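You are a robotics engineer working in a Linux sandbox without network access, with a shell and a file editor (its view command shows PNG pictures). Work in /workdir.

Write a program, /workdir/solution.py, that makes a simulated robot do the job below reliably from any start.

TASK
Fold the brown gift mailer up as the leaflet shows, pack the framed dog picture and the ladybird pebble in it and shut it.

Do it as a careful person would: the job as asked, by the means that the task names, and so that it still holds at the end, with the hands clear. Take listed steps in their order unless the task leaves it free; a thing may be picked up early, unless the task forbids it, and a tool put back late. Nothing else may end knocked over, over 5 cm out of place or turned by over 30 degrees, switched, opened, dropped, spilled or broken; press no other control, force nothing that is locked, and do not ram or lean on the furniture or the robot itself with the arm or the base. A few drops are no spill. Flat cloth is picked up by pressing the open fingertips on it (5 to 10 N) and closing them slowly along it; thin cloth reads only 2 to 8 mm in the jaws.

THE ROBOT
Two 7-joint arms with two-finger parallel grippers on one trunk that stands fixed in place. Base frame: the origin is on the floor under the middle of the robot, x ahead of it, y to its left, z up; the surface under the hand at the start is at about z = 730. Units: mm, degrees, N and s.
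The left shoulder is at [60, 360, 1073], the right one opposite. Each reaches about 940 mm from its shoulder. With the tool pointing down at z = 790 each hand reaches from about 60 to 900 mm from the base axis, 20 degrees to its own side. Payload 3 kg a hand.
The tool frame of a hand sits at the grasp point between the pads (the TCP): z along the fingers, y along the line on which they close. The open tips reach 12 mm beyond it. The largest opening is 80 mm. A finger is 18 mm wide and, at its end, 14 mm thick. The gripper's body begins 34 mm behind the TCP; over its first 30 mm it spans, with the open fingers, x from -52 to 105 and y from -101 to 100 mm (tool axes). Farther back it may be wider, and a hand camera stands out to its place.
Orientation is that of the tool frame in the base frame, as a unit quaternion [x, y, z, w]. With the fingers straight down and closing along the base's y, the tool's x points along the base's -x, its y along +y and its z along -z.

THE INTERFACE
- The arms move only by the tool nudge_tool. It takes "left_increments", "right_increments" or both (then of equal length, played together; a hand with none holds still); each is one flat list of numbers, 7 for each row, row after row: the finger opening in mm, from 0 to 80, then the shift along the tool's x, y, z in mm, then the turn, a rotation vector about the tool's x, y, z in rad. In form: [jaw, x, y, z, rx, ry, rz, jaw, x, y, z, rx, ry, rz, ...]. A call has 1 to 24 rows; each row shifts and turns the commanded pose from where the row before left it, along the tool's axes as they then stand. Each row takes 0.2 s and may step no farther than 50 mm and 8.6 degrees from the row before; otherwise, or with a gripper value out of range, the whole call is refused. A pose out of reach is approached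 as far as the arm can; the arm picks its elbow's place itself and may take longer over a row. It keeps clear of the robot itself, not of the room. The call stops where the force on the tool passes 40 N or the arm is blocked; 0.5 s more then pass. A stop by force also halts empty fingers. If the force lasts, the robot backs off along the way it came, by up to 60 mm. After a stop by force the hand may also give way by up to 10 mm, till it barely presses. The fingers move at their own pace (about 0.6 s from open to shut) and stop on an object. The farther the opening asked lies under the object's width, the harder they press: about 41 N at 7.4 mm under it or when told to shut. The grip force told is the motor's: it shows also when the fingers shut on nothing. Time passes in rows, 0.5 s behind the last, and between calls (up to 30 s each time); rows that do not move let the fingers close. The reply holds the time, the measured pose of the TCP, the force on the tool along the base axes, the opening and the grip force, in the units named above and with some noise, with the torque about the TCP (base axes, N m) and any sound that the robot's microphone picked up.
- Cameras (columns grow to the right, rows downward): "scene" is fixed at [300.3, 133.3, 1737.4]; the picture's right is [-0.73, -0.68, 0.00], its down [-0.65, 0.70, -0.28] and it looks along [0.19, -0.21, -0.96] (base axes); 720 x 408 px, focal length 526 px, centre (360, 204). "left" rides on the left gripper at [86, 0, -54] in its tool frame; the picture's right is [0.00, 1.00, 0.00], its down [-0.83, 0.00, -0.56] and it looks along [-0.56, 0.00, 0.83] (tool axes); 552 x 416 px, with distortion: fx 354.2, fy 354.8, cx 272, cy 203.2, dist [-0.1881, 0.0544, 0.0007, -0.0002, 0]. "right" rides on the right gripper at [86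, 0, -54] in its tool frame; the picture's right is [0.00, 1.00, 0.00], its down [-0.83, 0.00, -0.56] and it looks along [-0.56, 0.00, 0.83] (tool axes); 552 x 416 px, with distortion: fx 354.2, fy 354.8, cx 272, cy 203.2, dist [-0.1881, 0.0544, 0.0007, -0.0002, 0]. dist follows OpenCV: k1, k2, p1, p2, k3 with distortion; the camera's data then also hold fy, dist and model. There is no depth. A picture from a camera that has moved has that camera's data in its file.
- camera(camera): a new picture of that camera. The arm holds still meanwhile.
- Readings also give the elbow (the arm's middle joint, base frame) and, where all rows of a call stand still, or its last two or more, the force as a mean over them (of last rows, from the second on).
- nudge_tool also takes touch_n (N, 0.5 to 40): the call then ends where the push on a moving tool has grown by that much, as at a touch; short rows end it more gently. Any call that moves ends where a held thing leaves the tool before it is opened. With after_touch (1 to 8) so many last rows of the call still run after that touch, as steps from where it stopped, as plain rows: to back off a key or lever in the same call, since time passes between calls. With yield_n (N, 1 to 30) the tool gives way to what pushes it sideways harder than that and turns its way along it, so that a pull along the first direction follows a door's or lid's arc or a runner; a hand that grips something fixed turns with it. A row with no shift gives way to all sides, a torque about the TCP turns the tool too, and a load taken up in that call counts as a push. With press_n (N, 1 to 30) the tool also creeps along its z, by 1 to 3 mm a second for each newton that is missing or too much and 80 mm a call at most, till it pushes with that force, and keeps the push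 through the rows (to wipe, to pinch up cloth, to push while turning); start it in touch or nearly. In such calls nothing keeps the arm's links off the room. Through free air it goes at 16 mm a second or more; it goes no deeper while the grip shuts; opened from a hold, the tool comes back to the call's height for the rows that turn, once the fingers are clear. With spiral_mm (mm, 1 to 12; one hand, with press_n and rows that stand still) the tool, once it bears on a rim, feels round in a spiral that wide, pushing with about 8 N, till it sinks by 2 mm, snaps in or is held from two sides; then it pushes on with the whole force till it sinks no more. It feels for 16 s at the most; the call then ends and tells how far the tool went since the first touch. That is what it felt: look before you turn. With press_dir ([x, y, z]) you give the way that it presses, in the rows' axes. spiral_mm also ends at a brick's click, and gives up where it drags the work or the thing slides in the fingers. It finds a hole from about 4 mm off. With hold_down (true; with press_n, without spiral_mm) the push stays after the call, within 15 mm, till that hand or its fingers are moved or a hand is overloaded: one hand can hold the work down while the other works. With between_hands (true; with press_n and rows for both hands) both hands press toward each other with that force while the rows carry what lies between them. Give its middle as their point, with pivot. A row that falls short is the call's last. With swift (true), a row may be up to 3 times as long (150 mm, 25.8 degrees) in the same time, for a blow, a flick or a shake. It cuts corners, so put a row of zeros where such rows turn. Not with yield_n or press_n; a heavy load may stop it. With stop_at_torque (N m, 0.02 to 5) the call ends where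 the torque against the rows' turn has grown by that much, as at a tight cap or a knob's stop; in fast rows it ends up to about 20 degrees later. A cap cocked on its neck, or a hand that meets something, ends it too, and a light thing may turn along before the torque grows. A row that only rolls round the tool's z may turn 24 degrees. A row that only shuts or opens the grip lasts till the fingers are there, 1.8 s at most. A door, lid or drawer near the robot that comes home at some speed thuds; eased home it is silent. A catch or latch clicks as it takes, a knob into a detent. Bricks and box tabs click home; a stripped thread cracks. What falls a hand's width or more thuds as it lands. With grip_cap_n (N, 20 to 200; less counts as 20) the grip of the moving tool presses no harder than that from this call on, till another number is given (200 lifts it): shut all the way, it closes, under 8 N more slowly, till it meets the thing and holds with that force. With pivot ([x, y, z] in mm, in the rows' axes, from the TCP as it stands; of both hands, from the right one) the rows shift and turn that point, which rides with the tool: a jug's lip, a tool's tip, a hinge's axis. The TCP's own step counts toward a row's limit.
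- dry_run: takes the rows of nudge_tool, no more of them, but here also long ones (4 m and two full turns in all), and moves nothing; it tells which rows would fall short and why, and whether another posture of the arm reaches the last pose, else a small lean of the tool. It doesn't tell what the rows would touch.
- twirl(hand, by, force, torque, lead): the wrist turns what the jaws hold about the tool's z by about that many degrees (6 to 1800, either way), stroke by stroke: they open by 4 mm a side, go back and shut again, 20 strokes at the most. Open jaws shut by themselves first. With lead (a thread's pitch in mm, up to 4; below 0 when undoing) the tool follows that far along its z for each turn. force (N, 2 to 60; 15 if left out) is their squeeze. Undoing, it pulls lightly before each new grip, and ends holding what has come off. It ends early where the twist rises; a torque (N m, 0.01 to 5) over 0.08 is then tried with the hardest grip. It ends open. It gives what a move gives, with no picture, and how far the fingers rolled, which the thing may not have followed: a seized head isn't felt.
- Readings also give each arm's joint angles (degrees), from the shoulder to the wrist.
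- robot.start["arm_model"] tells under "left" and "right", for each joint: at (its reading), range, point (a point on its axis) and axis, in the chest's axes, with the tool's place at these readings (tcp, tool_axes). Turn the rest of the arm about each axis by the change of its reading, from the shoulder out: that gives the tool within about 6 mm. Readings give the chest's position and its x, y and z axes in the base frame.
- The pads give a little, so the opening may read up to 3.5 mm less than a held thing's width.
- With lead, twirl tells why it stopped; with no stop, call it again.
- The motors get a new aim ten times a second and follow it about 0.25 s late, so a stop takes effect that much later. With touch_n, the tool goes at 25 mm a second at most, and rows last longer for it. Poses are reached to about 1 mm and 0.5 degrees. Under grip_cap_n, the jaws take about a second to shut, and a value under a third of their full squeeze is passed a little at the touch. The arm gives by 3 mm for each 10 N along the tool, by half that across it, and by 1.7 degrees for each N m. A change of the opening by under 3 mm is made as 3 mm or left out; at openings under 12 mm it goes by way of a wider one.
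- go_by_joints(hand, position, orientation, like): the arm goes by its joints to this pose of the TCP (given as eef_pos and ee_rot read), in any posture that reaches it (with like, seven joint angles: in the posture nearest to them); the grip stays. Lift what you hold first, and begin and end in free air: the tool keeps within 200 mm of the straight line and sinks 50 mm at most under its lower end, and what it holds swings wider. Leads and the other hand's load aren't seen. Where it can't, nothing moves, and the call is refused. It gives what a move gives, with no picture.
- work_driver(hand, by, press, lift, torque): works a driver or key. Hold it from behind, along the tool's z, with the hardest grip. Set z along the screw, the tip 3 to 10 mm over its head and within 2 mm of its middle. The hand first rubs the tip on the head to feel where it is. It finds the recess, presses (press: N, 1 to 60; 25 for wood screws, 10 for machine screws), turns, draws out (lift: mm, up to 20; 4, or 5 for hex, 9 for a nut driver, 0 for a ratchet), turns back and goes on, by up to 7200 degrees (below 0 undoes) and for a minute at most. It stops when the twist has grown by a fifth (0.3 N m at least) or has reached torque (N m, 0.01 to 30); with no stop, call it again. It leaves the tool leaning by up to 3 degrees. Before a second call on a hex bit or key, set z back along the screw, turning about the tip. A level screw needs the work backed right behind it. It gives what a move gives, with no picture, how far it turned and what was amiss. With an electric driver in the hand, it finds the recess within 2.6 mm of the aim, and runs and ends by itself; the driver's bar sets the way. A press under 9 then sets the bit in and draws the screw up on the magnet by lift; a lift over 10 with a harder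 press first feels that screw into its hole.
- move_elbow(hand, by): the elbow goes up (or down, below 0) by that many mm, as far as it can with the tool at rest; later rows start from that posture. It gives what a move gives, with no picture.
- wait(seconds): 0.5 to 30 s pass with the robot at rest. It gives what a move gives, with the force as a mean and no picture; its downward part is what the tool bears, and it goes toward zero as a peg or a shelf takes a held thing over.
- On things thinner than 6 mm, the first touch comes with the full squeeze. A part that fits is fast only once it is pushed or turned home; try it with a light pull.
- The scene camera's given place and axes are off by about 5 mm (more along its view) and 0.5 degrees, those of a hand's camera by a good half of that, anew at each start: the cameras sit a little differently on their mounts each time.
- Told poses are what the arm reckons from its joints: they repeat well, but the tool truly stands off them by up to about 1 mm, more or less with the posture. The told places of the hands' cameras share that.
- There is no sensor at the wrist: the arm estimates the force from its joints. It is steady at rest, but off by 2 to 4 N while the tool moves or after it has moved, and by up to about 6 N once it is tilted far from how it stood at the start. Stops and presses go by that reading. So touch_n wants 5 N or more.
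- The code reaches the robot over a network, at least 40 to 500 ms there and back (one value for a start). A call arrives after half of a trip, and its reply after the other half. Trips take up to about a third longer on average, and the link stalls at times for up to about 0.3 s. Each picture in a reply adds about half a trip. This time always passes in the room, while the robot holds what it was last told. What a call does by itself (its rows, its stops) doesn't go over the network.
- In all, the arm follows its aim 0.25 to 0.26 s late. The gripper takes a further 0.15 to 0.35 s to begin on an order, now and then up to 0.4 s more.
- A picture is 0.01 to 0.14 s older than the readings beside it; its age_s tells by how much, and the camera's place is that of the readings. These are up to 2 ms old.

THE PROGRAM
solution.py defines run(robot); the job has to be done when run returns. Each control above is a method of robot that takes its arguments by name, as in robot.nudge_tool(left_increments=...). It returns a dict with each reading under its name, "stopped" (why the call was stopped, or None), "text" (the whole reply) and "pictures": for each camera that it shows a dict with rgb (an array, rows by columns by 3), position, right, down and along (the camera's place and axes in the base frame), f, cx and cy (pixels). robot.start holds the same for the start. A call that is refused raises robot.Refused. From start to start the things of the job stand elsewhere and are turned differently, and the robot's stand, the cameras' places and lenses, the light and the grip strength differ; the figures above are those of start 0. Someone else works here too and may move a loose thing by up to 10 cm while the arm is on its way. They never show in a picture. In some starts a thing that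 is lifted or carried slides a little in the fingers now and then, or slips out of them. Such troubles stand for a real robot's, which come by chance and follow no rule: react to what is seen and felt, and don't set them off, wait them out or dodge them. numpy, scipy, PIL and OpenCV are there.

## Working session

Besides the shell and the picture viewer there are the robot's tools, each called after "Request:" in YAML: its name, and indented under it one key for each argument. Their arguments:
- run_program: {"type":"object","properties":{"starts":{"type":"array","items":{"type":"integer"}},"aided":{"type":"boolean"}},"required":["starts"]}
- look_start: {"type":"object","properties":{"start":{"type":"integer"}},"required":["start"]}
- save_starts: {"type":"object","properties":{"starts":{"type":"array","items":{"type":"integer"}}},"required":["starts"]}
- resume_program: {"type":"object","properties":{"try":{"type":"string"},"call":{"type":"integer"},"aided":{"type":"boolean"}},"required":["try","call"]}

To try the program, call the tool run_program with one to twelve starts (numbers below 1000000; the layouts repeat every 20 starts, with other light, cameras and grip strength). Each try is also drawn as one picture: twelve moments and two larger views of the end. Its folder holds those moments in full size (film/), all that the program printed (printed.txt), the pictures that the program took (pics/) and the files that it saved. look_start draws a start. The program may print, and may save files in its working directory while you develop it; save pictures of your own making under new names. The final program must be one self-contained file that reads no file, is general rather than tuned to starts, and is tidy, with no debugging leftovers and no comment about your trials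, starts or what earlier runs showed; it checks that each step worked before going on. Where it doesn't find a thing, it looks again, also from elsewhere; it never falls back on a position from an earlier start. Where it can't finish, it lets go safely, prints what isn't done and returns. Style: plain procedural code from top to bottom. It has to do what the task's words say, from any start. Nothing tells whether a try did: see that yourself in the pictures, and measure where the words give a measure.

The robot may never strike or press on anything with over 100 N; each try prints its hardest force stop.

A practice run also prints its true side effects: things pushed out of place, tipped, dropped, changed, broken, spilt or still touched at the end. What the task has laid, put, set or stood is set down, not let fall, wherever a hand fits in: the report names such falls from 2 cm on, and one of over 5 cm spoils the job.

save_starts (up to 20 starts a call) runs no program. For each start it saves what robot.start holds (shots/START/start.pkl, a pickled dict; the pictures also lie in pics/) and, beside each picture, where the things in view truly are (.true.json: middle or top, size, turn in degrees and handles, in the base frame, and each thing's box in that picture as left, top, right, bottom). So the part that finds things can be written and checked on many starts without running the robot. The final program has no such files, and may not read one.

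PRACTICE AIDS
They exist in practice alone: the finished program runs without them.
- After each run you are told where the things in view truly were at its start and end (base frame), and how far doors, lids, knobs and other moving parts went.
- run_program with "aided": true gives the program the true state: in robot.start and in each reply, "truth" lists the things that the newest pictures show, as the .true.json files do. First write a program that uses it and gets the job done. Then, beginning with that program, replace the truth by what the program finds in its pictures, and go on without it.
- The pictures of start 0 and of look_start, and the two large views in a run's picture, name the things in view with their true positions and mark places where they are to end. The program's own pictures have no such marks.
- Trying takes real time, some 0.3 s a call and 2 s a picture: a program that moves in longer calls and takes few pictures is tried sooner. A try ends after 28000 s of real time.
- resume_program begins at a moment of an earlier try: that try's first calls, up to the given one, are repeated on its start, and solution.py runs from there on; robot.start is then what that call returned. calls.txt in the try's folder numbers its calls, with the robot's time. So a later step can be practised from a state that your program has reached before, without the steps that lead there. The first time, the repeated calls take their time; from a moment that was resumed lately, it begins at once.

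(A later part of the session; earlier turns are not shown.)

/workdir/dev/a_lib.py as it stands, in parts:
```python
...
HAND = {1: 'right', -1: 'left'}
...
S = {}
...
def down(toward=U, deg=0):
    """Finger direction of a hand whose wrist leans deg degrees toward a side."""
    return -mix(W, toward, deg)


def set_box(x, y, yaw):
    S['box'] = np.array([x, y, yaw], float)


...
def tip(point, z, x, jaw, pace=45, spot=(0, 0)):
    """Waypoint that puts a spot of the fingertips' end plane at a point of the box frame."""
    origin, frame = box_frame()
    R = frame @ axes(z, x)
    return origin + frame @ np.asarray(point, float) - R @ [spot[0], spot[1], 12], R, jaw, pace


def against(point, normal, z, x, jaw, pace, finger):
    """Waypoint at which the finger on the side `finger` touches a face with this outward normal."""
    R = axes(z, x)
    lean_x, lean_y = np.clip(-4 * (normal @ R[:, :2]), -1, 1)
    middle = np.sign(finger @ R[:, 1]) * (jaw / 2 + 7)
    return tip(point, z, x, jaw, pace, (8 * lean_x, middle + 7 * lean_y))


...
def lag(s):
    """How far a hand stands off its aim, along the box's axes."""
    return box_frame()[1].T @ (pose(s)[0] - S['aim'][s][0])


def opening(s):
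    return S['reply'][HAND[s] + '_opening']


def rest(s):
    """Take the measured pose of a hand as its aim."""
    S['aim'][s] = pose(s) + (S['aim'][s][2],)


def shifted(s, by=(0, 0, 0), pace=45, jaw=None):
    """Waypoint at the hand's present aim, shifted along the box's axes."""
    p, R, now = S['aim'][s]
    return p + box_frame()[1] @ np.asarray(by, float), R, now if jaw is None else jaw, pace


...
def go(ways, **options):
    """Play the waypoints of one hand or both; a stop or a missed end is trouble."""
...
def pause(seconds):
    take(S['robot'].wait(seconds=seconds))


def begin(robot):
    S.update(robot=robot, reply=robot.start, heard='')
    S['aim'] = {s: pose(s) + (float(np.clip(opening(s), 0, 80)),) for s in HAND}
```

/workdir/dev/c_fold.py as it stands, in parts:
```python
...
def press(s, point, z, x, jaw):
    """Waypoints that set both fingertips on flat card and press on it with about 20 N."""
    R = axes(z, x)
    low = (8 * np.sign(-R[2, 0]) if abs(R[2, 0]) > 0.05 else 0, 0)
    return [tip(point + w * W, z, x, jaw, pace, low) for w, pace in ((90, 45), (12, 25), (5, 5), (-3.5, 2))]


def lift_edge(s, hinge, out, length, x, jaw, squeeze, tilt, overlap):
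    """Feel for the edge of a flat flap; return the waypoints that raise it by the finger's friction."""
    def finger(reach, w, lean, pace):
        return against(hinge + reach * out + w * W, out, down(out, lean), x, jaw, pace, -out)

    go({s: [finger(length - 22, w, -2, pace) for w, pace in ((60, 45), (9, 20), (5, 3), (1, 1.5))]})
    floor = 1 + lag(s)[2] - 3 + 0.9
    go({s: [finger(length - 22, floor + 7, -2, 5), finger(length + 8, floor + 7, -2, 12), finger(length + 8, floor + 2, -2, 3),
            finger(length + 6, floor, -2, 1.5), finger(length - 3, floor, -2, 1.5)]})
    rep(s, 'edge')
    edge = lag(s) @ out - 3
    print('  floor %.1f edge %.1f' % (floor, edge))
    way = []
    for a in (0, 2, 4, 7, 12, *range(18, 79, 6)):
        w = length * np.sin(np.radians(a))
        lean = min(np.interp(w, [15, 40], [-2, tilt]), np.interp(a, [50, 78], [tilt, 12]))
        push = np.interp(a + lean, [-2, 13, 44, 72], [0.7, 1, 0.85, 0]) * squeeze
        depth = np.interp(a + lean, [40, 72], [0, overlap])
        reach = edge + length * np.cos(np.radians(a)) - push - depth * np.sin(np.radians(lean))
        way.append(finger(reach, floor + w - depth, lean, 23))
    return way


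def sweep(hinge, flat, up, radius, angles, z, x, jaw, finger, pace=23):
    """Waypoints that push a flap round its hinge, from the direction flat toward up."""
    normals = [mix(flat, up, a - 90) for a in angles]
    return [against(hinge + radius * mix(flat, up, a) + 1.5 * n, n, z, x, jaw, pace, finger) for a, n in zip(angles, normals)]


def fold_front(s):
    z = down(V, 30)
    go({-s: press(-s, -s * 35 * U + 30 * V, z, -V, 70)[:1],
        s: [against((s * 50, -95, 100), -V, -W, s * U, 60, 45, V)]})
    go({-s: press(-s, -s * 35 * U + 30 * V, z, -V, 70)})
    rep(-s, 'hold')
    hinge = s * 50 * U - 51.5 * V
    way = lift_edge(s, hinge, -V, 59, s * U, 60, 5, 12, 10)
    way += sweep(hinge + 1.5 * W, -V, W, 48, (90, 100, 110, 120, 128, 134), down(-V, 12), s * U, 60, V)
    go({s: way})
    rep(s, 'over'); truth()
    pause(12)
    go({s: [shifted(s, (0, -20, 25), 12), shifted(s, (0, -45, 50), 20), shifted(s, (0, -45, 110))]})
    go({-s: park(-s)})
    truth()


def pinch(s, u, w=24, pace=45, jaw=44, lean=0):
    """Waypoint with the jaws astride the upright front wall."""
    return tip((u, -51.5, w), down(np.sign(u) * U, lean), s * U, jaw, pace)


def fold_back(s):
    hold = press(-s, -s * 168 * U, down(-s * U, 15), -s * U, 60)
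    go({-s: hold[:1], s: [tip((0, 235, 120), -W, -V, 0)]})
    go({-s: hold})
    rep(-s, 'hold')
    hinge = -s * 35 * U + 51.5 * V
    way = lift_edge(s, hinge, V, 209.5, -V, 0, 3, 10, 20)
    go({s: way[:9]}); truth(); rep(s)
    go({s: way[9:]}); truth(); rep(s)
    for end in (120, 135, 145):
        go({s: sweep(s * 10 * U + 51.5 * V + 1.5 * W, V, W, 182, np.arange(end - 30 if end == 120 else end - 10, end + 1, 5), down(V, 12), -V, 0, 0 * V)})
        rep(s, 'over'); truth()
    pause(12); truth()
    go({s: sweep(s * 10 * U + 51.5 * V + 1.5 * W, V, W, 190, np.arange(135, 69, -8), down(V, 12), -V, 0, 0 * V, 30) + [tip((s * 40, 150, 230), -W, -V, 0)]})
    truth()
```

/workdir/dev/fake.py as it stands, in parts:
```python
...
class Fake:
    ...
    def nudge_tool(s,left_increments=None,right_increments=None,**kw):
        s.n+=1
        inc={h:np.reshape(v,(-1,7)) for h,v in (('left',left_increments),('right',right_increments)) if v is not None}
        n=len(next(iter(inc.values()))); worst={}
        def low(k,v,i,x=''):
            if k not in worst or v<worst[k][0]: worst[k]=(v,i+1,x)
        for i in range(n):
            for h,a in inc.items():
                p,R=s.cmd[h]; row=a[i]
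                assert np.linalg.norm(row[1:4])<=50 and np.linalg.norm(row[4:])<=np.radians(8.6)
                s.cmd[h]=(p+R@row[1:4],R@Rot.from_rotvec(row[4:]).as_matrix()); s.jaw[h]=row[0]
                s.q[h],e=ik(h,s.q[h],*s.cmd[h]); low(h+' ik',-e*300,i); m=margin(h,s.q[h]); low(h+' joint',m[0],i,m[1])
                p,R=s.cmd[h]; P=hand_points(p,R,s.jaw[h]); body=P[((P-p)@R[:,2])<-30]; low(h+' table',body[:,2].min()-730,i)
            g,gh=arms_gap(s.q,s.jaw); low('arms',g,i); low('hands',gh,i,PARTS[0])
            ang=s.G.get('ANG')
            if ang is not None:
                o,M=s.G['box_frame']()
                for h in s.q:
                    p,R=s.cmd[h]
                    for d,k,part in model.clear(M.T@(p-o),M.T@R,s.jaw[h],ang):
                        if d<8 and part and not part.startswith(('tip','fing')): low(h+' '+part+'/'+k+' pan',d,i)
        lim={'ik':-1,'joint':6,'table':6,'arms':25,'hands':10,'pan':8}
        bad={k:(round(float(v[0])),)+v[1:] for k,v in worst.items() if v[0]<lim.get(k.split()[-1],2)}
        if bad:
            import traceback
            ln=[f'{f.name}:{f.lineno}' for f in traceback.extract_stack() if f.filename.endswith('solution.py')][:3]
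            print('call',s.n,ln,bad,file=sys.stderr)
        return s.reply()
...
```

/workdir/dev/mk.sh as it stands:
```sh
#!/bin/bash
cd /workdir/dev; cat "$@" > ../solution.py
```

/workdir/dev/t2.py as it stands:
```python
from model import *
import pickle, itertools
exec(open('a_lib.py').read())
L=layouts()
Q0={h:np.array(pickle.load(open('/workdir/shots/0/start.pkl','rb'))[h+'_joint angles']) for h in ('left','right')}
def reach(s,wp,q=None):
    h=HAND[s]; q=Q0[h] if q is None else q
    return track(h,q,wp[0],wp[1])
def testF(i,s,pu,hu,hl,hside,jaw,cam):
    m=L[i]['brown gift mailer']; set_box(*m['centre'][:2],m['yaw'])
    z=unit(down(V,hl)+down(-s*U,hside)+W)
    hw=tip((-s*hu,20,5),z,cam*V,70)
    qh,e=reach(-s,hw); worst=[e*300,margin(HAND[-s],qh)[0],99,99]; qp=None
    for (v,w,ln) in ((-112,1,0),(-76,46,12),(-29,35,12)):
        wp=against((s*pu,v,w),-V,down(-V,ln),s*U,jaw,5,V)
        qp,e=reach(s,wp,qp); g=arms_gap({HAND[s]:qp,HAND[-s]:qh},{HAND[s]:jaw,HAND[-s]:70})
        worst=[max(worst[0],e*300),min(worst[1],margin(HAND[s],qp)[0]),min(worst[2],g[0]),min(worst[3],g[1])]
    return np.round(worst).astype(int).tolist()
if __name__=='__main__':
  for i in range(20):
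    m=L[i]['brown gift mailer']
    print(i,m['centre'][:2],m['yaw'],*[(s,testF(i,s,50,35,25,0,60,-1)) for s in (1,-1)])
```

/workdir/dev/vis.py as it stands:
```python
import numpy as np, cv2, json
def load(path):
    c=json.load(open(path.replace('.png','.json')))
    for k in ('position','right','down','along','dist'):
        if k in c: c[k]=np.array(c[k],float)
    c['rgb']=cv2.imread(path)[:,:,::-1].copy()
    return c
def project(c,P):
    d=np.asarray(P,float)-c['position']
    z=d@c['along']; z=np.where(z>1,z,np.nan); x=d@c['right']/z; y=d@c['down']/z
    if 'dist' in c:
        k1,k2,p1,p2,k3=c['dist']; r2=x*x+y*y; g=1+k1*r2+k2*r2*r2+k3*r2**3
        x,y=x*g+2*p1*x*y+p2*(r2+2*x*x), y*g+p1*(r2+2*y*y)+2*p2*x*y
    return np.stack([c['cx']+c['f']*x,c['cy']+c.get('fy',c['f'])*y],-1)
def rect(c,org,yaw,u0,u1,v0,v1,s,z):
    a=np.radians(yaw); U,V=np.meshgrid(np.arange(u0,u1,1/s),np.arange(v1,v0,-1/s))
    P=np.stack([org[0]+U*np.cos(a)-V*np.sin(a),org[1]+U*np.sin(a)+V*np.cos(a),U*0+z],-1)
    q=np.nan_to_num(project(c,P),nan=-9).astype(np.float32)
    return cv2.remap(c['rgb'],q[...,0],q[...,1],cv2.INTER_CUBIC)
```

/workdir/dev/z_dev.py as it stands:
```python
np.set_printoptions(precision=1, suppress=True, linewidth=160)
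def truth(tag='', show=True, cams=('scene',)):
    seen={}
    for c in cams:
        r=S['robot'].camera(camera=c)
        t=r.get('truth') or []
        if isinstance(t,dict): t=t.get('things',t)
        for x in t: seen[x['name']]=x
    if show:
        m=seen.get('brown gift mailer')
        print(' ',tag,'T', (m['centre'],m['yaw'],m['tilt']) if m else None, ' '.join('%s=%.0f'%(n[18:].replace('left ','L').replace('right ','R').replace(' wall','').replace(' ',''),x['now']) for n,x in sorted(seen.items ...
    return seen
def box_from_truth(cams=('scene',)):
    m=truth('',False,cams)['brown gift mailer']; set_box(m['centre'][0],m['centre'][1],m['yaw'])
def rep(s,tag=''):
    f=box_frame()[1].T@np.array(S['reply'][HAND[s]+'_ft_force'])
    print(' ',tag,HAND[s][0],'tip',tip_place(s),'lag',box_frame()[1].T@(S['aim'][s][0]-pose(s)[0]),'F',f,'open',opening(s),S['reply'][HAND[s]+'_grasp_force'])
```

Request:
resume_program:
  try: "016_start13"
  call: 16
  aided: true

```text
start 13: the program crashed; ended at 68 s after 11 calls; force stops 0; side effects: gift box left inner is still touched; picture: runs/017_start13/film.png
truly, at the start (base frame, mm): brown gift mailer middle [452.0, -41.0, 731.0], turned -94.0 degrees; framed dog picture middle [523.0, -290.0, 738.0], turned -141.0 degrees; brown gift mailer inside top [456.0, -41.0, 733.0], turned -94.0 degrees; ladybird pebble middle [536.0, 242.0, 740.0], turned -96.0 degrees; brown gift mailer right inner wall middle [438.0, -218.0, 731.0], turned to -0.0 degrees (shut 90.0, open 0.0); brown gift mailer left lid wing middle [619.0, 40.0, 731.0], turned to 0.0 degrees (shut 90.0, open 0.0); brown gift mailer right wall top middle [441.0, -187.0, 731.0], turned to -0.0 degrees (shut 90.0, open 0.0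); brown gift mailer left back ear middle [539.0, 55.0, 731.0], turned to 0.0 degrees (shut 90.0, open 0.0); brown gift mailer right outer wall middle [443.0, -154.0, 731.0], turned to -0.0 degrees (shut 90.0, open 0.0); brown gift mailer right back ear middle [523.0, -149.0, 731.0], turned to 0.0 degrees (shut 90.0, open 0.0); brown gift mailer left inner wall middle [465.0, 136.0, 731.0], turned to -0.0 degrees (shut 90.0, open 0.0); brown gift mailer left wall top middle [463.0, 104.0, 731.0], turned to -0.0 degrees (shut 90.0, open 0.0); brown gift mailer left outer wall middle [460.0, 72.0, 731.0], turned to -0.0 degrees (shut 90.0, open 0.0); brown gift mailer right lid wing middle [605.0, -146.0, 731.0], turned to 0.0 degrees (shut 90.0, open 0.0); brown gift mailer right front ear middle [365.0, -137.0, 731.0], turned to -0.0 degrees (shut 90.0, open 0.0); mailer leaflet middle [871.0, 3.0, 863.0], turned -89.0 degrees
truly, at the end (base frame, mm): brown gift mailer middle [410.0, 1.0, 732.0], turned -90.0 degrees; framed dog picture middle [523.0, -290.0, 738.0], turned -141.0 degrees; brown gift mailer inside top [414.0, 1.0, 733.0], turned -90.0 degrees; ladybird pebble middle [536.0, 242.0, 740.0], turned -96.0 degrees; brown gift mailer left inner wall middle [410.0, 179.0, 731.0], turned to 0.6 degrees (shut 90.0, open 0.0); brown gift mailer left wall top middle [410.0, 147.0, 731.0], turned to -0.6 degrees (shut 90.0, open 0.0); brown gift mailer left outer wall middle [410.0, 114.0, 731.0], turned to -0.0 degrees (shut 90.0, open 0.0); brown gift mailer left front ear middle [351.0, 104.0, 759.0], turned to 0.0 degrees (shut 90.0, open 0.0); brown gift mailer left back ear middle [489.0, 104.0, 732.0], turned to 0.1 degrees (shut 90.0, open 0.0); brown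 gift mailer front wall middle [351.0, 1.0, 760.0], turned to 75.2 degrees (shut 90.0, open 0.0); brown gift mailer left lid wing middle [570.0, 95.0, 732.0], turned to 0.0 degrees (shut 90.0, open 0.0); brown gift mailer back wall middle [491.0, 1.0, 732.0], turned to -0.0 degrees (shut 90.0, open 0.0); brown gift mailer right back ear middle [489.0, -101.0, 732.0], turned to 0.1 degrees (shut 90.0, open 0.0); brown gift mailer lid middle [570.0, 1.0, 732.0], turned to 0.0 degrees (shut 90.0, open 0.0); brown gift mailer right front ear middle [351.0, -101.0, 759.0], turned to 0.0 degrees (shut 90.0, open 0.0); brown gift mailer right outer wall middle [410.0, -112.0, 732.0], turned to 0.1 degrees (shut 90.0, open 0.0)
truly, parts that move: brown gift mailer right inner wall turns from 90 (shut) to 0 (open) degrees: -0 at the start, -0 to -0 on the way, -0 at the end; brown gift mailer left lid wing turns from 90 (shut) to 0 (open) degrees: 0 at the start, 0 to 0.1 on the way, 0 at the end; brown gift mailer right wall top turns from 90 (shut) to 0 (open) degrees: -0 at the start, -0 to -0 on the way, -0 at the end; brown gift mailer left back ear turns from 90 (shut) to 0 (open) degrees: 0 at the start, 0 to 0.1 on the way, 0.1 at the end; brown gift mailer right outer wall turns from 90 (shut) to 0 (open) degrees: -0 at the start, -0 to 0.4 on the way, 0.1 at the end; brown gift mailer right back ear turns from 90 (shut) to 0 (open) degrees: 0 at the start, 0 to 0.1 on the way, 0.1 at the end; brown gift mailer left inner wall turns from 90 (shut) to 0 (open) degrees: -0 at the start, -0 to 0.6 on the way, 0.6 at the end; brown gift mailer left wall top turns from 90 (shut) to 0 (open) degrees: -0 at the start, -0.6 to -0 on the way, -0.6 at the end
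  hold l tip [-160.2    0.4    5.4] lag [-0.1 -0.4 -6.8] F [ 0.7 -1.5 19.7] open 59.8 0.0
  edge r tip [-34.9 266.4   3.8] lag [-0.1 -0.3 -2.1] F [-1.  -2.5  0.5] open 0.0 23.1
  floor 1.4 edge -2.7
   T ([410.0, 1.0, 732.0], -90.0, 0) front=75
   r tip [-35.6 222.7 120.6] lag [ 0.6  0.6 -1.2] F [-1.7 -0.2 -1.6] open 0.0 23.9
   T ([410.0, 1.0, 732.0], -90.0, 0) front=75
   r tip [-34.   96.6 185.6] lag [-1.   0.3 -0.6] F [ 0.7 -0.9  1.2] open 0.0 23.1
Traceback (most recent call last):
  File "solution.py", line 267, in run
    fold_back(1)
    ~~~~~~~~~^^^
  File "solution.py", line 236, in fold_back
    go({s: sweep(s * 10 * U + 51.5 * V + 1.5 * W, V, W, 182, np.arange(end - 30 if end == 120 else end - 10, end + 1, 5), down(V, 12), -V, 0, 0 * V)})
    ~~^^^^^^^^^^^^^^^^^^^^^^^^^^^^^^^^^^^^^^^^^^^^^^^^^^^^^^^^^^^^^^^^^^^^^^^^^^^^^^^^^^^^^^^^^^^^^^^^^^^^^^^^^^^^^^^^^^^^^^^^^^^^^^^^^^^^^^^^^^^^^^^^
  File "solution.py", line 145, in go
    raise Trouble(reply['stopped'] or 'the %s hand fell short' % HAND[missed[0]])
<run_path>.Trouble: the right hand fell short
```

```bash
cd /workdir/dev; python3 - <<'EOF'
s=open('c_fold.py').read()
a=s.index('def lift_edge'); b=s.index('def sweep')
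s=s[:a]+'''def lift_edge(s, hinge, out, length, x, jaw, by_pad, squeeze, tilt, overlap):
    """Feel for the edge of a flat flap; return the waypoints that raise it by the finger's friction."""
    level = 2.5 if by_pad else -2

    def finger(reach, w, pace, lean=level):
        return against(hinge + reach * out + w * W, out, down(out, lean), x, jaw, pace, out if by_pad else -out)

    go({s: [finger(length - 22, w, pace) for w, pace in ((60, 45), (9, 20), (5, 3), (1, 1.5))]})
    rep(s, 'top')
    floor = 1 + lag(s)[2] - 3 + 0.7
    go({s: [finger(length - 22, floor + 7, 5), finger(length + 8, floor + 7, 12), finger(length + 8, floor + 2, 3),
            finger(length + 6, floor, 1.5), finger(length - 3, floor, 1.5)]})
    rep(s, 'edge')
    edge = lag(s) @ out - 3
    print('  floor %.1f edge %.1f' % (floor, edge))
    way = []
    for a in (0, 2, 4, 7, 12, *range(18, 79, 6)):
        w = length * np.sin(np.radians(a))
        lean = min(np.interp(w, [15, 40], [level, tilt]), np.interp(a, [50, 78], [tilt, 12]))
        push = np.interp(a + lean, [level, 13, 44, 72], [0.7, 1, 0.85, 0]) * squeeze
        depth = np.interp(a + lean, [40, 72], [0, overlap])
        reach = edge + length * np.cos(np.radians(a)) - push - depth * np.sin(np.radians(lean))
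        way.append(finger(reach, floor + w - depth, 23, lean))
    return way


'''+s[b:]
s=s.replace("59, s * U, 60, 5, 12, 10)","59, s * U, 60, False, 5, 12, 10)")
s=s.replace("209.5, -V, 0, 3, 10, 20)","209.5, s * U, 80, True, 3, 12, 20)")
s=s.replace("down(V, 12), -V, 0, 0 * V","down(V, 12), s * U, 80, V").replace("tip((0, 235, 120), -W, -V, 0)","tip((0, 200, 120), -W, s * U, 80)").replace("tip((s * 40, 150, 230), -W, -V, 0)","tip((s * 40, 150, 240), -W, s * U, 80)")
s=s.replace("s * 10 * U + 51.5 * V + 1.5 * W","hinge + 1.5 * W")
open('c_fold.py','w').write(s)
EOF
cat >> z_dev.py <<'EOF'
def run(robot):
    begin(robot)
    try: test(robot)
    except Trouble as e:
        import traceback
        print('TROUBLE',e,[f'{f.name}:{f.lineno}' for f in traceback.extract_tb(e.__traceback__)][1:-1])
        print([l[-260:] for l in S['reply']['text'].split('\n') if 'short' in l or 'reach' in l or 'other arm' in l][:2])
        for s in HAND: rep(s)
        truth()
EOF
cat > r1.py <<'EOF'
def test(robot):
    set_box(410,0,-90)
    s=-1
    if opening(-1)>50: go({s:[pinch(s,-40,100),pinch(s,-40,24,15,0)]})
    go({s:[shifted(s,jaw=44)]})
    go({s:[shifted(s,(0,0,70),20)]})
    fold_back(1)
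EOF
./mk.sh a_lib.py c_fold.py z_dev.py r1.py; python3 fake.py 13
```

```text
calls 13 {'left': array([  -6.,   31.,   35.,  151.,   42.,   -5., -108.]), 'right': array([ 11.,  14.,  22., 115.,  -7.,  52., -53.])}
```

Request:
resume_program:
  try: "016_start13"
  call: 16
  aided: true

```text
start 13: the program ran to its end; ended at 65 s after 10 calls; force stops 0; side effects: gift box left inner is still touched; picture: runs/018_start13/film.png
truly, at the start (base frame, mm): brown gift mailer middle [452.0, -41.0, 731.0], turned -94.0 degrees; framed dog picture middle [523.0, -290.0, 738.0], turned -141.0 degrees; brown gift mailer inside top [456.0, -41.0, 733.0], turned -94.0 degrees; ladybird pebble middle [536.0, 242.0, 740.0], turned -96.0 degrees; brown gift mailer right inner wall middle [438.0, -218.0, 731.0], turned to -0.0 degrees (shut 90.0, open 0.0); brown gift mailer left lid wing middle [619.0, 40.0, 731.0], turned to 0.0 degrees (shut 90.0, open 0.0); brown gift mailer right wall top middle [441.0, -187.0, 731.0], turned to -0.0 degrees (shut 90.0, open 0.0); brown gift mailer left back ear middle [539.0, 55.0, 731.0], turned to 0.0 degrees (shut 90.0, open 0.0); brown gift mailer right outer wall middle [443.0, -154.0, 731.0], turned to -0.0 degrees (shut 90.0, open 0.0); brown gift mailer right back ear middle [523.0, -149.0, 731.0], turned to 0.0 degrees (shut 90.0, open 0.0); brown gift mailer left inner wall middle [465.0, 136.0, 731.0], turned to -0.0 degrees (shut 90.0, open 0.0); brown gift mailer left wall top middle [463.0, 104.0, 731.0], turned to -0.0 degrees (shut 90.0, open 0.0); brown gift mailer left outer wall middle [460.0, 72.0, 731.0], turned to -0.0 degrees (shut 90.0, open 0.0); brown gift mailer right lid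 wing middle [605.0, -146.0, 731.0], turned to 0.0 degrees (shut 90.0, open 0.0); brown gift mailer right front ear middle [365.0, -137.0, 731.0], turned to -0.0 degrees (shut 90.0, open 0.0); mailer leaflet middle [871.0, 3.0, 863.0], turned -89.0 degrees
truly, at the end (base frame, mm): brown gift mailer middle [410.0, 1.0, 732.0], turned -90.0 degrees; framed dog picture middle [523.0, -290.0, 738.0], turned -141.0 degrees; brown gift mailer inside top [414.0, 1.0, 733.0], turned -90.0 degrees; ladybird pebble middle [536.0, 242.0, 740.0], turned -96.0 degrees; brown gift mailer left wall top middle [410.0, 147.0, 731.0], turned to -0.5 degrees (shut 90.0, open 0.0); brown gift mailer left inner wall middle [410.0, 179.0, 731.0], turned to 0.6 degrees (shut 90.0, open 0.0); brown gift mailer left outer wall middle [410.0, 114.0, 731.0], turned to -0.0 degrees (shut 90.0, open 0.0); brown gift mailer left front ear middle [351.0, 104.0, 759.0], turned to 0.0 degrees (shut 90.0, open 0.0); brown gift mailer left back ear middle [489.0, 104.0, 732.0], turned to 0.1 degrees (shut 90.0, open 0.0); brown gift mailer front wall middle [351.0, 1.0, 760.0], turned to 75.2 degrees (shut 90.0, open 0.0); brown gift mailer left lid wing middle [570.0, 95.0, 732.0], turned to 0.0 degrees (shut 90.0, open 0.0); brown gift mailer back wall middle [491.0, 1.0, 732.0], turned to -0.0 degrees (shut 90.0, open 0.0); brown gift mailer lid middle [570.0, 2.0, 732.0], turned to 0.0 degrees (shut 90.0, open 0.0); brown gift mailer tuck flap middle [646.0, 2.0, 732.0], turned to -0.0 degrees (shut 90.0, open 0.0); brown gift mailer right back ear middle [490.0, -101.0, 732.0], turned to 0.1 degrees (shut 90.0, open 0.0); brown gift mailer right lid wing middle [571.0, -92.0, 732.0], turned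 to 0.1 degrees (shut 90.0, open 0.0)
truly, parts that move: brown gift mailer right inner wall turns from 90 (shut) to 0 (open) degrees: -0 at the start, -0 to -0 on the way, -0 at the end; brown gift mailer left lid wing turns from 90 (shut) to 0 (open) degrees: 0 at the start, 0 to 0.1 on the way, 0 at the end; brown gift mailer right wall top turns from 90 (shut) to 0 (open) degrees: -0 at the start, -0 to -0 on the way, -0 at the end; brown gift mailer left back ear turns from 90 (shut) to 0 (open) degrees: 0 at the start, 0 to 0.1 on the way, 0.1 at the end; brown gift mailer right outer wall turns from 90 (shut) to 0 (open) degrees: -0 at the start, -0 to 0.1 on the way, 0.1 at the end; brown gift mailer right back ear turns from 90 (shut) to 0 (open) degrees: 0 at the start, 0 to 0.1 on the way, 0.1 at the end; brown gift mailer left inner wall turns from 90 (shut) to 0 (open) degrees: -0 at the start, -0 to 0.6 on the way, 0.6 at the end; brown gift mailer left wall top turns from 90 (shut) to 0 (open) degrees: -0 at the start, -0.5 to -0 on the way, -0.5 at the end
  hold l tip [-159.8   -0.1    5.4] lag [-0.5  0.1 -6.8] F [ 1.1  0.1 20. ] open 59.8 0.0
  top r tip [-34.4 199.3   5.1] lag [-0.6 -0.1 -2.4] F [ 0.6 -2.5  1.4] open 79.8 0.0
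  edge r tip [-34.5 218.1   5.1] lag [-0.5  0.1 -2.3] F [-0.1 -0.5  2.3] open 80.0 0.0
  floor 1.1 edge -3.1
   T ([410.0, 1.0, 732.0], -90.0, 0) front=75
   r tip [-34.  174.7 128.9] lag [-1.1  1.  -1.4] F [ 0.6 -1.1 -0.6] open 80.0 0.0
TROUBLE the right hand fell short ['test:278', 'fold_back:237']
['right hand out of reach, approached as far as the arm can: row 5 (row 5: the arm would meet the other arm; short by 12.0 mm and 0.0 degrees)']
   r tip [-34.9 100.2 175.1] lag [0. 0. 0.] F [ 0.5 -1.4  0.1] open 80.0 0.0
   l tip [-159.8    0.     5.4] lag [0. 0. 0.] F [ 1.1 -0.  20.1] open 59.8 0.0
   T ([410.0, 1.0, 732.0], -90.0, 0) front=75
```

```bash
cd /workdir/dev; python3 - <<'EOF'
import os
s=open('fake.py').read()
s=s.replace("'arms':25,","'arms':int(os.environ.get('ARMS',25)),")
open('fake.py','w').write(s)
EOF
ARMS=200 python3 fake.py 13; ls ../runs/018_start13 ../runs/018_start13/film; tail -5 ../runs/018_start13/calls.txt
```

```text
calls 13 {'left': array([  -6.,   31.,   35.,  151.,   42.,   -5., -108.]), 'right': array([ 11.,  14.,  22., 115.,  -7.,  52., -53.])}
../runs/018_start13:
calls.txt
film
film.png
pics
printed.txt
solution.py

../runs/018_start13/film:
00_41s.png
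01_46s.png
02_46s.png
03_53s.png
04_53s.png
05_59s.png
06_59s.png
07_62s.png
08_62s.png
09_65s.png
10_65s.png
11_65s.png
22 59.0 s nudge_tool
23 61.6 s nudge_tool
24 61.8 s camera
25 64.3 s nudge_tool
26 64.5 s cameracall 1 ['run:265', 'test:275', 'go:137'] {'arms': (197, 10, '')}
call 3 ['run:265', 'test:277', 'go:137'] {'arms': (199, 4, '')}
call 4 ['run:265', 'test:278', 'fold_back:231'] {'arms': (150, 11, '')}
call 5 ['run:265', 'test:278', 'fold_back:232'] {'arms': (150, 2, '')}
call 6 ['run:265', 'test:278', 'fold_back:235'] {'arms': (122, 10, '')}
call 7 ['run:265', 'test:278', 'fold_back:235'] {'arms': (122, 1, '')}
call 8 ['run:265', 'test:278', 'fold_back:236'] {'arms': (124, 9, '')}
call 9 ['run:265', 'test:278', 'fold_back:237'] {'arms': (85, 7, '')}
call 10 ['run:265', 'test:278', 'fold_back:239'] {'arms': (43, 8, '')}
call 11 ['run:265', 'test:278', 'fold_back:239'] {'arms': (43, 1, '')}
call 12 ['run:265', 'test:278', 'fold_back:239'] {'arms': (43, 1, '')}
call 13 ['run:265', 'test:278', 'fold_back:242'] {'arms': (43, 3, '')}
```

View /workdir/runs/018_start13/film/11_65s.png

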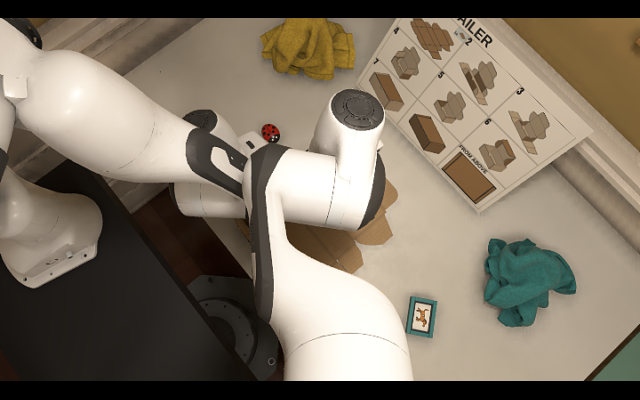

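```bash
cd /workdir/dev; python3 - <<'EOF'
s=open('kin.py').read()
a=s.index('def arm_spheres'); b=s.index('def hand_boxes')
s=s[:a]+'''def arm_spheres(h,q):
    p,R,pts,axs=fk(h,q)
    z=R[:,2]; y5=axs[5]
    n=np.cross(axs[4],axs[5]); wr=pts[4]+axs[4]*((pts[5]-pts[4])@axs[4]); f=axs[4]*np.sign((wr-pts[3])@axs[4])
    P=[seg(pts[0],pts[3],6),seg(pts[3]-60*axs[3],pts[3]+60*axs[3],3),seg(wr-330*f,wr-200*f,4),seg(wr-190*f+30*y5,wr-110*f+80*y5,3),seg(wr-110*f+80*y5,wr-50*f+85*y5,3),
       seg(wr-10*y5,wr+80*y5,4),seg(wr,p-207*z,3),seg(p-255*z,p-130*z,4)]
    r=[70,62,58,42,36,52,48,46]
    return np.vstack(P),np.concatenate([[x]*len(y) for x,y in zip(r,P)])
'''+s[b:]
open('kin.py','w').write(s)
EOF
cat > t3.py <<'EOF'
from model import *
from vis import *
import pickle
st=pickle.load(open('/workdir/shots/13/start.pkl','rb'))
ims=[]
for k in (13,0,16):
    st=pickle.load(open(f'/workdir/shots/{k}/start.pkl','rb'))
    c=load(f'/workdir/shots/{k}/pics/000_scene.png'); im=np.ascontiguousarray(c['rgb'][:,:,::-1])
    for h in ('left','right'):
        P,r=arm_spheres(h,np.array(st[h+'_joint angles']))
        for p,rr in zip(P,r):
            q=project(c,p); z=(p-c['position'])@c['along']
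            if np.isfinite(q).all() and z>100: cv2.circle(im,tuple(int(v) for v in q),int(rr*c['f']/z),(0,0,255),1)
    ims.append(im)
cv2.imwrite('/workdir/tmp/a.png',np.vstack(ims))
EOF
python3 t3.py; ARMS=200 python3 fake.py 13
```

```text
calls 13 {'left': array([  -6.,   31.,   35.,  151.,   42.,   -5., -108.]), 'right': array([ 11.,  14.,  22., 115.,  -7.,  52., -53.])}call 4 ['run:265', 'test:278', 'fold_back:231'] {'arms': (134, 11, '')}
call 5 ['run:265', 'test:278', 'fold_back:232'] {'arms': (134, 1, '')}
call 6 ['run:265', 'test:278', 'fold_back:235'] {'arms': (107, 10, '')}
call 7 ['run:265', 'test:278', 'fold_back:235'] {'arms': (108, 1, '')}
call 8 ['run:265', 'test:278', 'fold_back:236'] {'arms': (113, 1, '')}
call 9 ['run:265', 'test:278', 'fold_back:237'] {'arms': (85, 7, '')}
call 10 ['run:265', 'test:278', 'fold_back:239'] {'arms': (44, 8, '')}
call 11 ['run:265', 'test:278', 'fold_back:239'] {'arms': (43, 1, '')}
call 12 ['run:265', 'test:278', 'fold_back:239'] {'arms': (43, 1, '')}
call 13 ['run:265', 'test:278', 'fold_back:242'] {'arms': (43, 3, '')}
```

View /workdir/tmp/a.png

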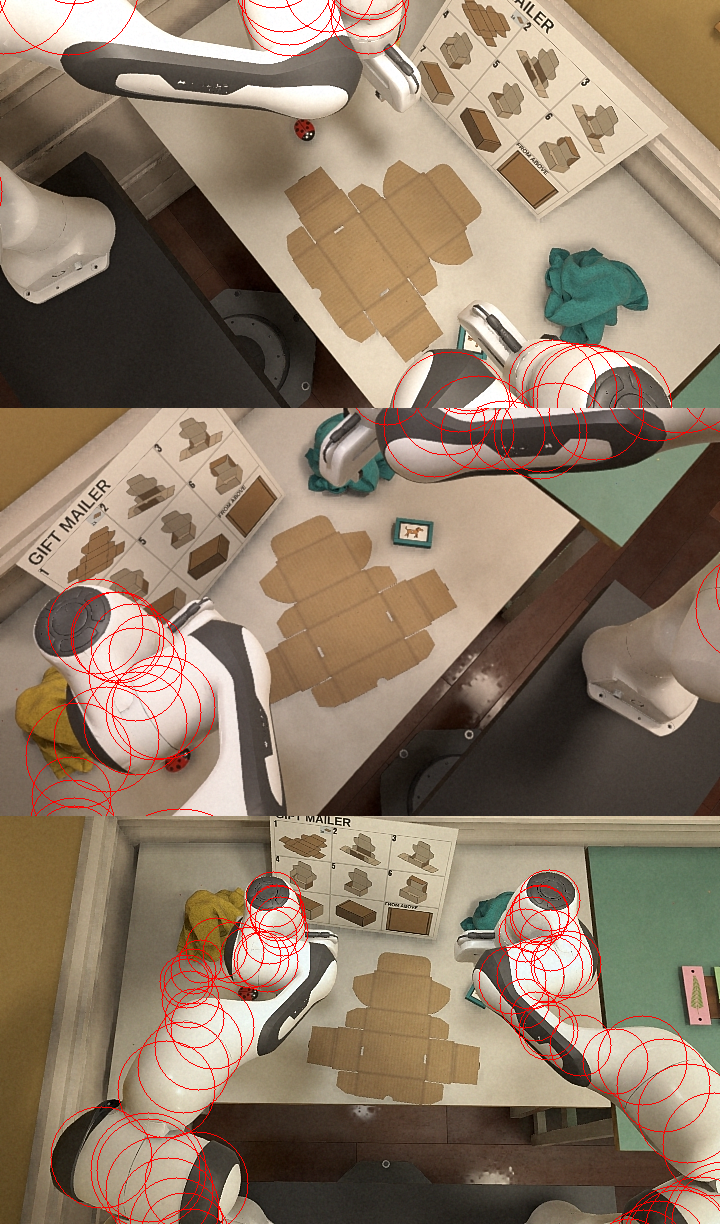

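```bash
cd /workdir/dev; sed -i "s/y5=axs\[5\]$/y5=axs[5]*(1 if h=='right' else -1)/" kin.py; ARMS=200 python3 fake.py 13; python3 t2.py | head -20
```

```text
calls 13 {'left': array([  -6.,   31.,   35.,  151.,   42.,   -5., -108.]), 'right': array([ 11.,  14.,  22., 115.,  -7.,  52., -53.])}
0 [470.0, -55.0] -109.0 (1, [0, 22, 33, 11]) (-1, [0, 27, 40, 11])
1 [444.0, 26.0] -148.0 (1, [0, 47, -13, 11]) (-1, [0, 19, 44, 11])
2 [400.0, 138.0] -90.0 (1, [0, 38, 32, 11]) (-1, [0, 1, 44, 11])
3 [472.0, 77.0] -75.0 (1, [0, 30, 38, 11]) (-1, [0, 17, 37, 11])
4 [530.0, 83.0] -101.0 (1, [0, 45, 25, 11]) (-1, [0, 18, 44, 11])
5 [438.0, 61.0] -102.0 (1, [0, 33, 32, 11]) (-1, [0, 8, 44, 11])
6 [524.0, -48.0] -79.0 (1, [0, 21, 44, 11]) (-1, [0, 39, 28, 11])
7 [434.0, 53.0] -102.0 (1, [0, 32, 33, 11]) (-1, [0, 8, 44, 11])
8 [432.0, 39.0] -32.0 (1, [0, 23, 44, 11]) (-1, [0, 36, -13, 11])
9 [376.0, 27.0] -112.0 (1, [0, 28, 26, 11]) (-1, [0, 4, 44, 11])
10 [505.0, 12.0] -129.0 (1, [0, 44, 8, 11]) (-1, [0, 24, 44, 11])
11 [494.0, 174.0] -142.0 (1, [0, 44, 4, 11]) (-1, [0, 17, 44, 11])
12 [448.0, -43.0] 136.0 (1, [0, 24, -68, 11]) (-1, [48, 2, -75, 13])
13 [452.0, -41.0] -94.0 (1, [0, 16, 39, 11]) (-1, [0, 26, 37, 11])
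14 [595.0, 4.0] -120.0 (1, [0, 35, -14, 11]) (-1, [0, 36, 44, 11])
15 [446.0, 128.0] -88.0 (1, [0, 39, 32, 11]) (-1, [0, 3, 44, 11])
16 [462.0, 6.0] -97.0 (1, [0, 25, 36, 11]) (-1, [0, 20, 40, 11])
17 [491.0, 106.0] -144.0 (1, [0, 52, -3, 11]) (-1, [0, 19, 44, 11])
18 [408.0, -5.0] -72.0 (1, [0, 11, 44, 11]) (-1, [0, 25, 34, 11])
19 [431.0, 110.0] -65.0 (1, [0, 30, 38, 11]) (-1, [0, 12, 35, 11])call 4 ['run:265', 'test:278', 'fold_back:231'] {'arms': (94, 11, '')}
call 5 ['run:265', 'test:278', 'fold_back:232'] {'arms': (92, 2, '')}
call 6 ['run:265', 'test:278', 'fold_back:235'] {'arms': (68, 5, '')}
call 7 ['run:265', 'test:278', 'fold_back:235'] {'arms': (69, 2, '')}
call 8 ['run:265', 'test:278', 'fold_back:236'] {'arms': (82, 3, '')}
call 9 ['run:265', 'test:278', 'fold_back:237'] {'arms': (15, 7, '')}
call 10 ['run:265', 'test:278', 'fold_back:239'] {'arms': (-21, 7, '')}
call 11 ['run:265', 'test:278', 'fold_back:239'] {'arms': (-21, 1, '')}
call 12 ['run:265', 'test:278', 'fold_back:239'] {'arms': (-15, 1, '')}
call 13 ['run:265', 'test:278', 'fold_back:242'] {'arms': (-21, 4, '')}
```

```bash
cd /workdir/dev; python3 - <<'EOF'
s=open('kin.py').read()
s=s.replace("""    for h,o in (('left','right'),('right','left')):
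        g=min(g,(hand_dist(SP[o][0],F[h][0],F[h][1],jaws[h]).min(1)-SP[o][1]).min())""","""    for h,o in (('left','right'),('right','left')):
        g=min(g,25+(hand_dist(SP[o][0],F[h][0],F[h][1],jaws[h]).min(1)-SP[o][1]).min())""")
open('kin.py','w').write(s)
s=open('fake.py').read()
s=s.replace("get('ARMS',25)","get('ARMS',50)")
open('fake.py','w').write(s)
s=open('c_fold.py').read()
s=s.replace("hinge = -s * 35 * U + 51.5 * V","hinge = s * 42 * U + 51.5 * V")
s=s.replace("""    go({s: [finger(length - 22, w, pace) for w, pace in ((60, 45), (9, 20), (5, 3), (1, 1.5))]})
    rep(s, 'top')
    floor = 1 + lag(s)[2] - 3 + 0.7""","""    go({s: [finger(length - 22, 60, 45), finger(length - 22, 14, 20)]})
    rest(s)
    go({s: [finger(length - 22, 6, 4), finger(length - 22, 0, 1.5)]})
    rep(s, 'top')
    floor = lag(s)[2] - 3 + 0.8""")
s=s.replace("(5, 5), (-3.5, 2))","(5, 5), (-5.5, 2))")
s=s.replace("tip((0, 200, 120)","tip((s * 40, 200, 120)")
open('c_fold.py','w').write(s)
s=open('z_dev.py').read()
s=s.replace("        for s in HAND: rep(s)","        for s in HAND: rep(s); print(S['reply'][HAND[s]+'_joint angles'])")
open('z_dev.py','w').write(s)
EOF
./mk.sh a_lib.py c_fold.py z_dev.py r1.py;ARMS=80 python3 fake.py 13
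```

```text
calls 14 {'left': array([  -6.,   31.,   35.,  151.,   42.,   -5., -108.]), 'right': array([ 11.,  14.,  22., 115.,  -7.,  52., -53.])}call 11 ['run:267', 'test:280', 'fold_back:241'] {'arms': (78, 8, '')}
call 12 ['run:267', 'test:280', 'fold_back:241'] {'arms': (70, 3, '')}
call 13 ['run:267', 'test:280', 'fold_back:241'] {'arms': (69, 2, '')}
call 14 ['run:267', 'test:280', 'fold_back:244'] {'arms': (70, 1, '')}
```

Request:
resume_program:
  try: "016_start13"
  call: 16
  aided: true

```text
start 13: the program ran to its end; ended at 88 s after 21 calls; force stops 0; side effects: gift box left inner is still touched; picture: runs/019_start13/film.png
truly, at the start (base frame, mm): brown gift mailer middle [452.0, -41.0, 731.0], turned -94.0 degrees; framed dog picture middle [523.0, -290.0, 738.0], turned -141.0 degrees; brown gift mailer inside top [456.0, -41.0, 733.0], turned -94.0 degrees; ladybird pebble middle [536.0, 242.0, 740.0], turned -96.0 degrees; brown gift mailer right inner wall middle [438.0, -218.0, 731.0], turned to -0.0 degrees (shut 90.0, open 0.0); brown gift mailer left lid wing middle [619.0, 40.0, 731.0], turned to 0.0 degrees (shut 90.0, open 0.0); brown gift mailer right wall top middle [441.0, -187.0, 731.0], turned to -0.0 degrees (shut 90.0, open 0.0); brown gift mailer left back ear middle [539.0, 55.0, 731.0], turned to 0.0 degrees (shut 90.0, open 0.0); brown gift mailer right outer wall middle [443.0, -154.0, 731.0], turned to -0.0 degrees (shut 90.0, open 0.0); brown gift mailer right back ear middle [523.0, -149.0, 731.0], turned to 0.0 degrees (shut 90.0, open 0.0); brown gift mailer left inner wall middle [465.0, 136.0, 731.0], turned to -0.0 degrees (shut 90.0, open 0.0); brown gift mailer left wall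 top middle [463.0, 104.0, 731.0], turned to -0.0 degrees (shut 90.0, open 0.0); brown gift mailer left outer wall middle [460.0, 72.0, 731.0], turned to -0.0 degrees (shut 90.0, open 0.0); brown gift mailer right lid wing middle [605.0, -146.0, 731.0], turned to 0.0 degrees (shut 90.0, open 0.0); brown gift mailer right front ear middle [365.0, -137.0, 731.0], turned to -0.0 degrees (shut 90.0, open 0.0); mailer leaflet middle [871.0, 3.0, 863.0], turned -89.0 degrees
truly, at the end (base frame, mm): brown gift mailer middle [408.0, 1.0, 732.0], turned -90.0 degrees; framed dog picture middle [523.0, -290.0, 738.0], turned -141.0 degrees; brown gift mailer inside top [412.0, 1.0, 733.0], turned -90.0 degrees; ladybird pebble middle [536.0, 242.0, 740.0], turned -96.0 degrees; brown gift mailer left inner wall middle [409.0, 179.0, 731.0], turned to 0.9 degrees (shut 90.0, open 0.0); brown gift mailer left wall top middle [409.0, 147.0, 731.0], turned to -0.8 degrees (shut 90.0, open 0.0); brown gift mailer left outer wall middle [409.0, 114.0, 732.0], turned to -0.0 degrees (shut 90.0, open 0.0); brown gift mailer left front ear middle [350.0, 104.0, 759.0], turned to 0.0 degrees (shut 90.0, open 0.0); brown gift mailer left back ear middle [489.0, 103.0, 732.0], turned to 0.1 degrees (shut 90.0, open 0.0); brown gift mailer front wall middle [349.0, 2.0, 760.0], turned to 75.2 degrees (shut 90.0, open 0.0); brown gift mailer left lid wing middle [570.0, 94.0, 732.0], turned to 0.0 degrees (shut 90.0, open 0.0); brown gift mailer back wall middle [490.0, 1.0, 732.0], turned to -0.0 degrees (shut 90.0, open 0.0); brown gift mailer lid middle [569.0, 0.0, 732.0], turned to 0.5 degrees (shut 90.0, open 0.0); brown gift mailer right lid wing middle [569.0, -93.0, 732.0],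 turned to 0.1 degrees (shut 90.0, open 0.0); brown gift mailer tuck flap middle [645.0, 0.0, 733.0], turned to 0.5 degrees (shut 90.0, open 0.0); brown gift mailer right back ear middle [487.0, -102.0, 732.0], turned to 0.1 degrees (shut 90.0, open 0.0)
truly, parts that move: brown gift mailer right inner wall turns from 90 (shut) to 0 (open) degrees: -0 at the start, -0 to -0 on the way, -0 at the end; brown gift mailer left lid wing turns from 90 (shut) to 0 (open) degrees: 0 at the start, 0 to 0.1 on the way, 0 at the end; brown gift mailer right wall top turns from 90 (shut) to 0 (open) degrees: -0 at the start, -0 to -0 on the way, -0 at the end; brown gift mailer left back ear turns from 90 (shut) to 0 (open) degrees: 0 at the start, 0 to 0.1 on the way, 0.1 at the end; brown gift mailer right outer wall turns from 90 (shut) to 0 (open) degrees: -0 at the start, -0 to 0.1 on the way, 0.1 at the end; brown gift mailer right back ear turns from 90 (shut) to 0 (open) degrees: 0 at the start, 0 to 0.1 on the way, 0.1 at the end; brown gift mailer left inner wall turns from 90 (shut) to 0 (open) degrees: -0 at the start, -0 to 1 on the way, 0.9 at the end; brown gift mailer left wall top turns from 90 (shut) to 0 (open) degrees: -0 at the start, -0.8 to -0 on the way, -0.8 at the end
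  hold l tip [-160.2    0.5    5.3] lag [-0.1 -0.5 -8.7] F [ 1.  -0.9 26.3] open 59.8 0.0
  top r tip [ 41.4 199.3   4.7] lag [ 0.6 -0.2 -3. ] F [-1.  -3.3  6.8] open 79.4 0.1
  edge r tip [ 43.8 221.1   2.7] lag [-1.8 -3.  -0.2] F [2.1 5.8 0.3] open 80.0 0.2
  floor 0.8 edge 0.0
   T ([408.0, 1.0, 732.0], -91.0, 0) front=75
   r tip [ 42.4 179.2 125.8] lag [-0.4 -0.5  1.5] F [-1.5 -1.2 -0.8] open 80.0 0.0
   T ([408.0, 1.0, 732.0], -90.0, 0) front=75
   r tip [ 42.4  53.  193.9] lag [-0.4 -1.2  0.1] F [-0.  -1.3  0.5] open 80.0 0.0
  over r tip [ 42.8 -75.8 168.3] lag [-0.8 -1.6 -0.1] F [-0.  -1.1  0.9] open 80.0 0.1
   T ([408.0, 1.0, 732.0], -90.0, 0) front=75
  over r tip [  42.3 -114.8  140.3] lag [-0.3 -0.5 -0.7] F [-0.9 -0.7 -1.8] open 80.0 0.0
   T ([408.0, 1.0, 732.0], -90.0, 0) front=75
  over r tip [  43.1 -134.9  116.2] lag [-1.1 -1.  -0.7] F [-0.4 -0.7  1.6] open 80.0 0.2
   T ([408.0, 1.0, 732.0], -90.0, 0) front=75
   T ([408.0, 1.0, 732.0], -90.0, 0) front=75
   T ([408.0, 1.0, 732.0], -90.0, 0) front=75
```

```bash
cd /workdir/dev; python3 - <<'EOF'
s=open('c_fold.py').read()
a=s.index('def fold_back')
s=s[:a]+'''def raise_back(s):
    hold = press(-s, -s * 30 * U - 8 * V, -W, -V, 70)
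    go({-s: hold[:1], s: [tip((s * 42, 200, 120), -W, s * U, 80)]})
    go({-s: hold})
    rep(-s, 'hold')
    way = lift_edge(s, s * 42 * U + 51.5 * V, V, 209.5, s * U, 80, True, 5, 12, 15)
    go({s: way[:-1]}); truth(); rep(s)
    go({s: way[-3:-7:-1] + [tip((s * 60, 215, 215), -W, s * U, 80)]})
    truth()


def crease_back(s):
    hold = press(-s, -s * 168 * U, down(-s * U, 10), -s * U, 60)
    go({-s: [shifted(-s, (0, 0, 90), 25)] + hold[:1], s: [tip((s * 45, 255, 190), -W, -V, 0)]})
    go({-s: hold, s: [tip((s * 45, 262, 70), -W, -V, 0, 25)]})
    hinge = s * 45 * U + 51.5 * V + 1.5 * W
    way = [tip((s * 45, 225, 88), -W, -V, 0, 20), tip((s * 45, 190, 120), -W, -V, 0, 20)]
    go({s: way + sweep(hinge, V, W, 182, range(60, 121, 6), -W, -V, 0, 0 * V)}); truth(); rep(s)
    for end in (135, 145):
        go({s: sweep(hinge, V, W, 182, np.arange(end - 10, end + 1, 5), -W, -V, 0, 0 * V)})
        rep(s, 'over'); truth()
    pause(12); truth()
    go({s: sweep(hinge, V, W, 190, np.arange(135, 60, -8), -W, -V, 0, 0 * V, 30) + [tip((s * 60, 150, 240), -W, -V, 0)]})
    truth()


'''
open('c_fold.py','w').write(s)
s=open('r1.py').read()
s=s.replace("    fold_back(1)","    raise_back(1)\n    crease_back(1)")
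open('r1.py','w').write(s)
EOF
./mk.sh a_lib.py c_fold.py z_dev.py r1.py;ARMS=70 python3 fake.py 13
```

```text
calls 16 {'left': array([  5.,  28.,  21., 153.,  11.,  -4., -77.]), 'right': array([ 27.,  12.,   4., 117.,  -1.,  51.,  32.])}call 4 ['run:276', 'test:289', 'raise_back:233'] {'arms': (14, 11, '')}
call 5 ['run:276', 'test:289', 'raise_back:234'] {'arms': (12, 2, '')}
call 6 ['run:276', 'test:289', 'raise_back:236'] {'arms': (20, 3, '')}
call 7 ['run:276', 'test:289', 'raise_back:236'] {'arms': (18, 7, '')}
call 8 ['run:276', 'test:289', 'raise_back:236'] {'arms': (18, 1, '')}
call 9 ['run:276', 'test:289', 'raise_back:237'] {'arms': (29, 15, ''), 'hands': (6, 15, 'Lwrist-Rfing+')}
call 10 ['run:276', 'test:289', 'raise_back:238'] {'arms': (30, 1, ''), 'hands': (7, 1, 'Lwrist-Rbody')}
call 11 ['run:276', 'test:290', 'crease_back:244'] {'arms': (57, 4, '')}
call 14 ['run:276', 'test:290', 'crease_back:250'] {'arms': (58, 3, '')}
call 15 ['run:276', 'test:290', 'crease_back:250'] {'arms': (58, 2, '')}
call 16 ['run:276', 'test:290', 'crease_back:253'] {'arms': (57, 2, '')}
```

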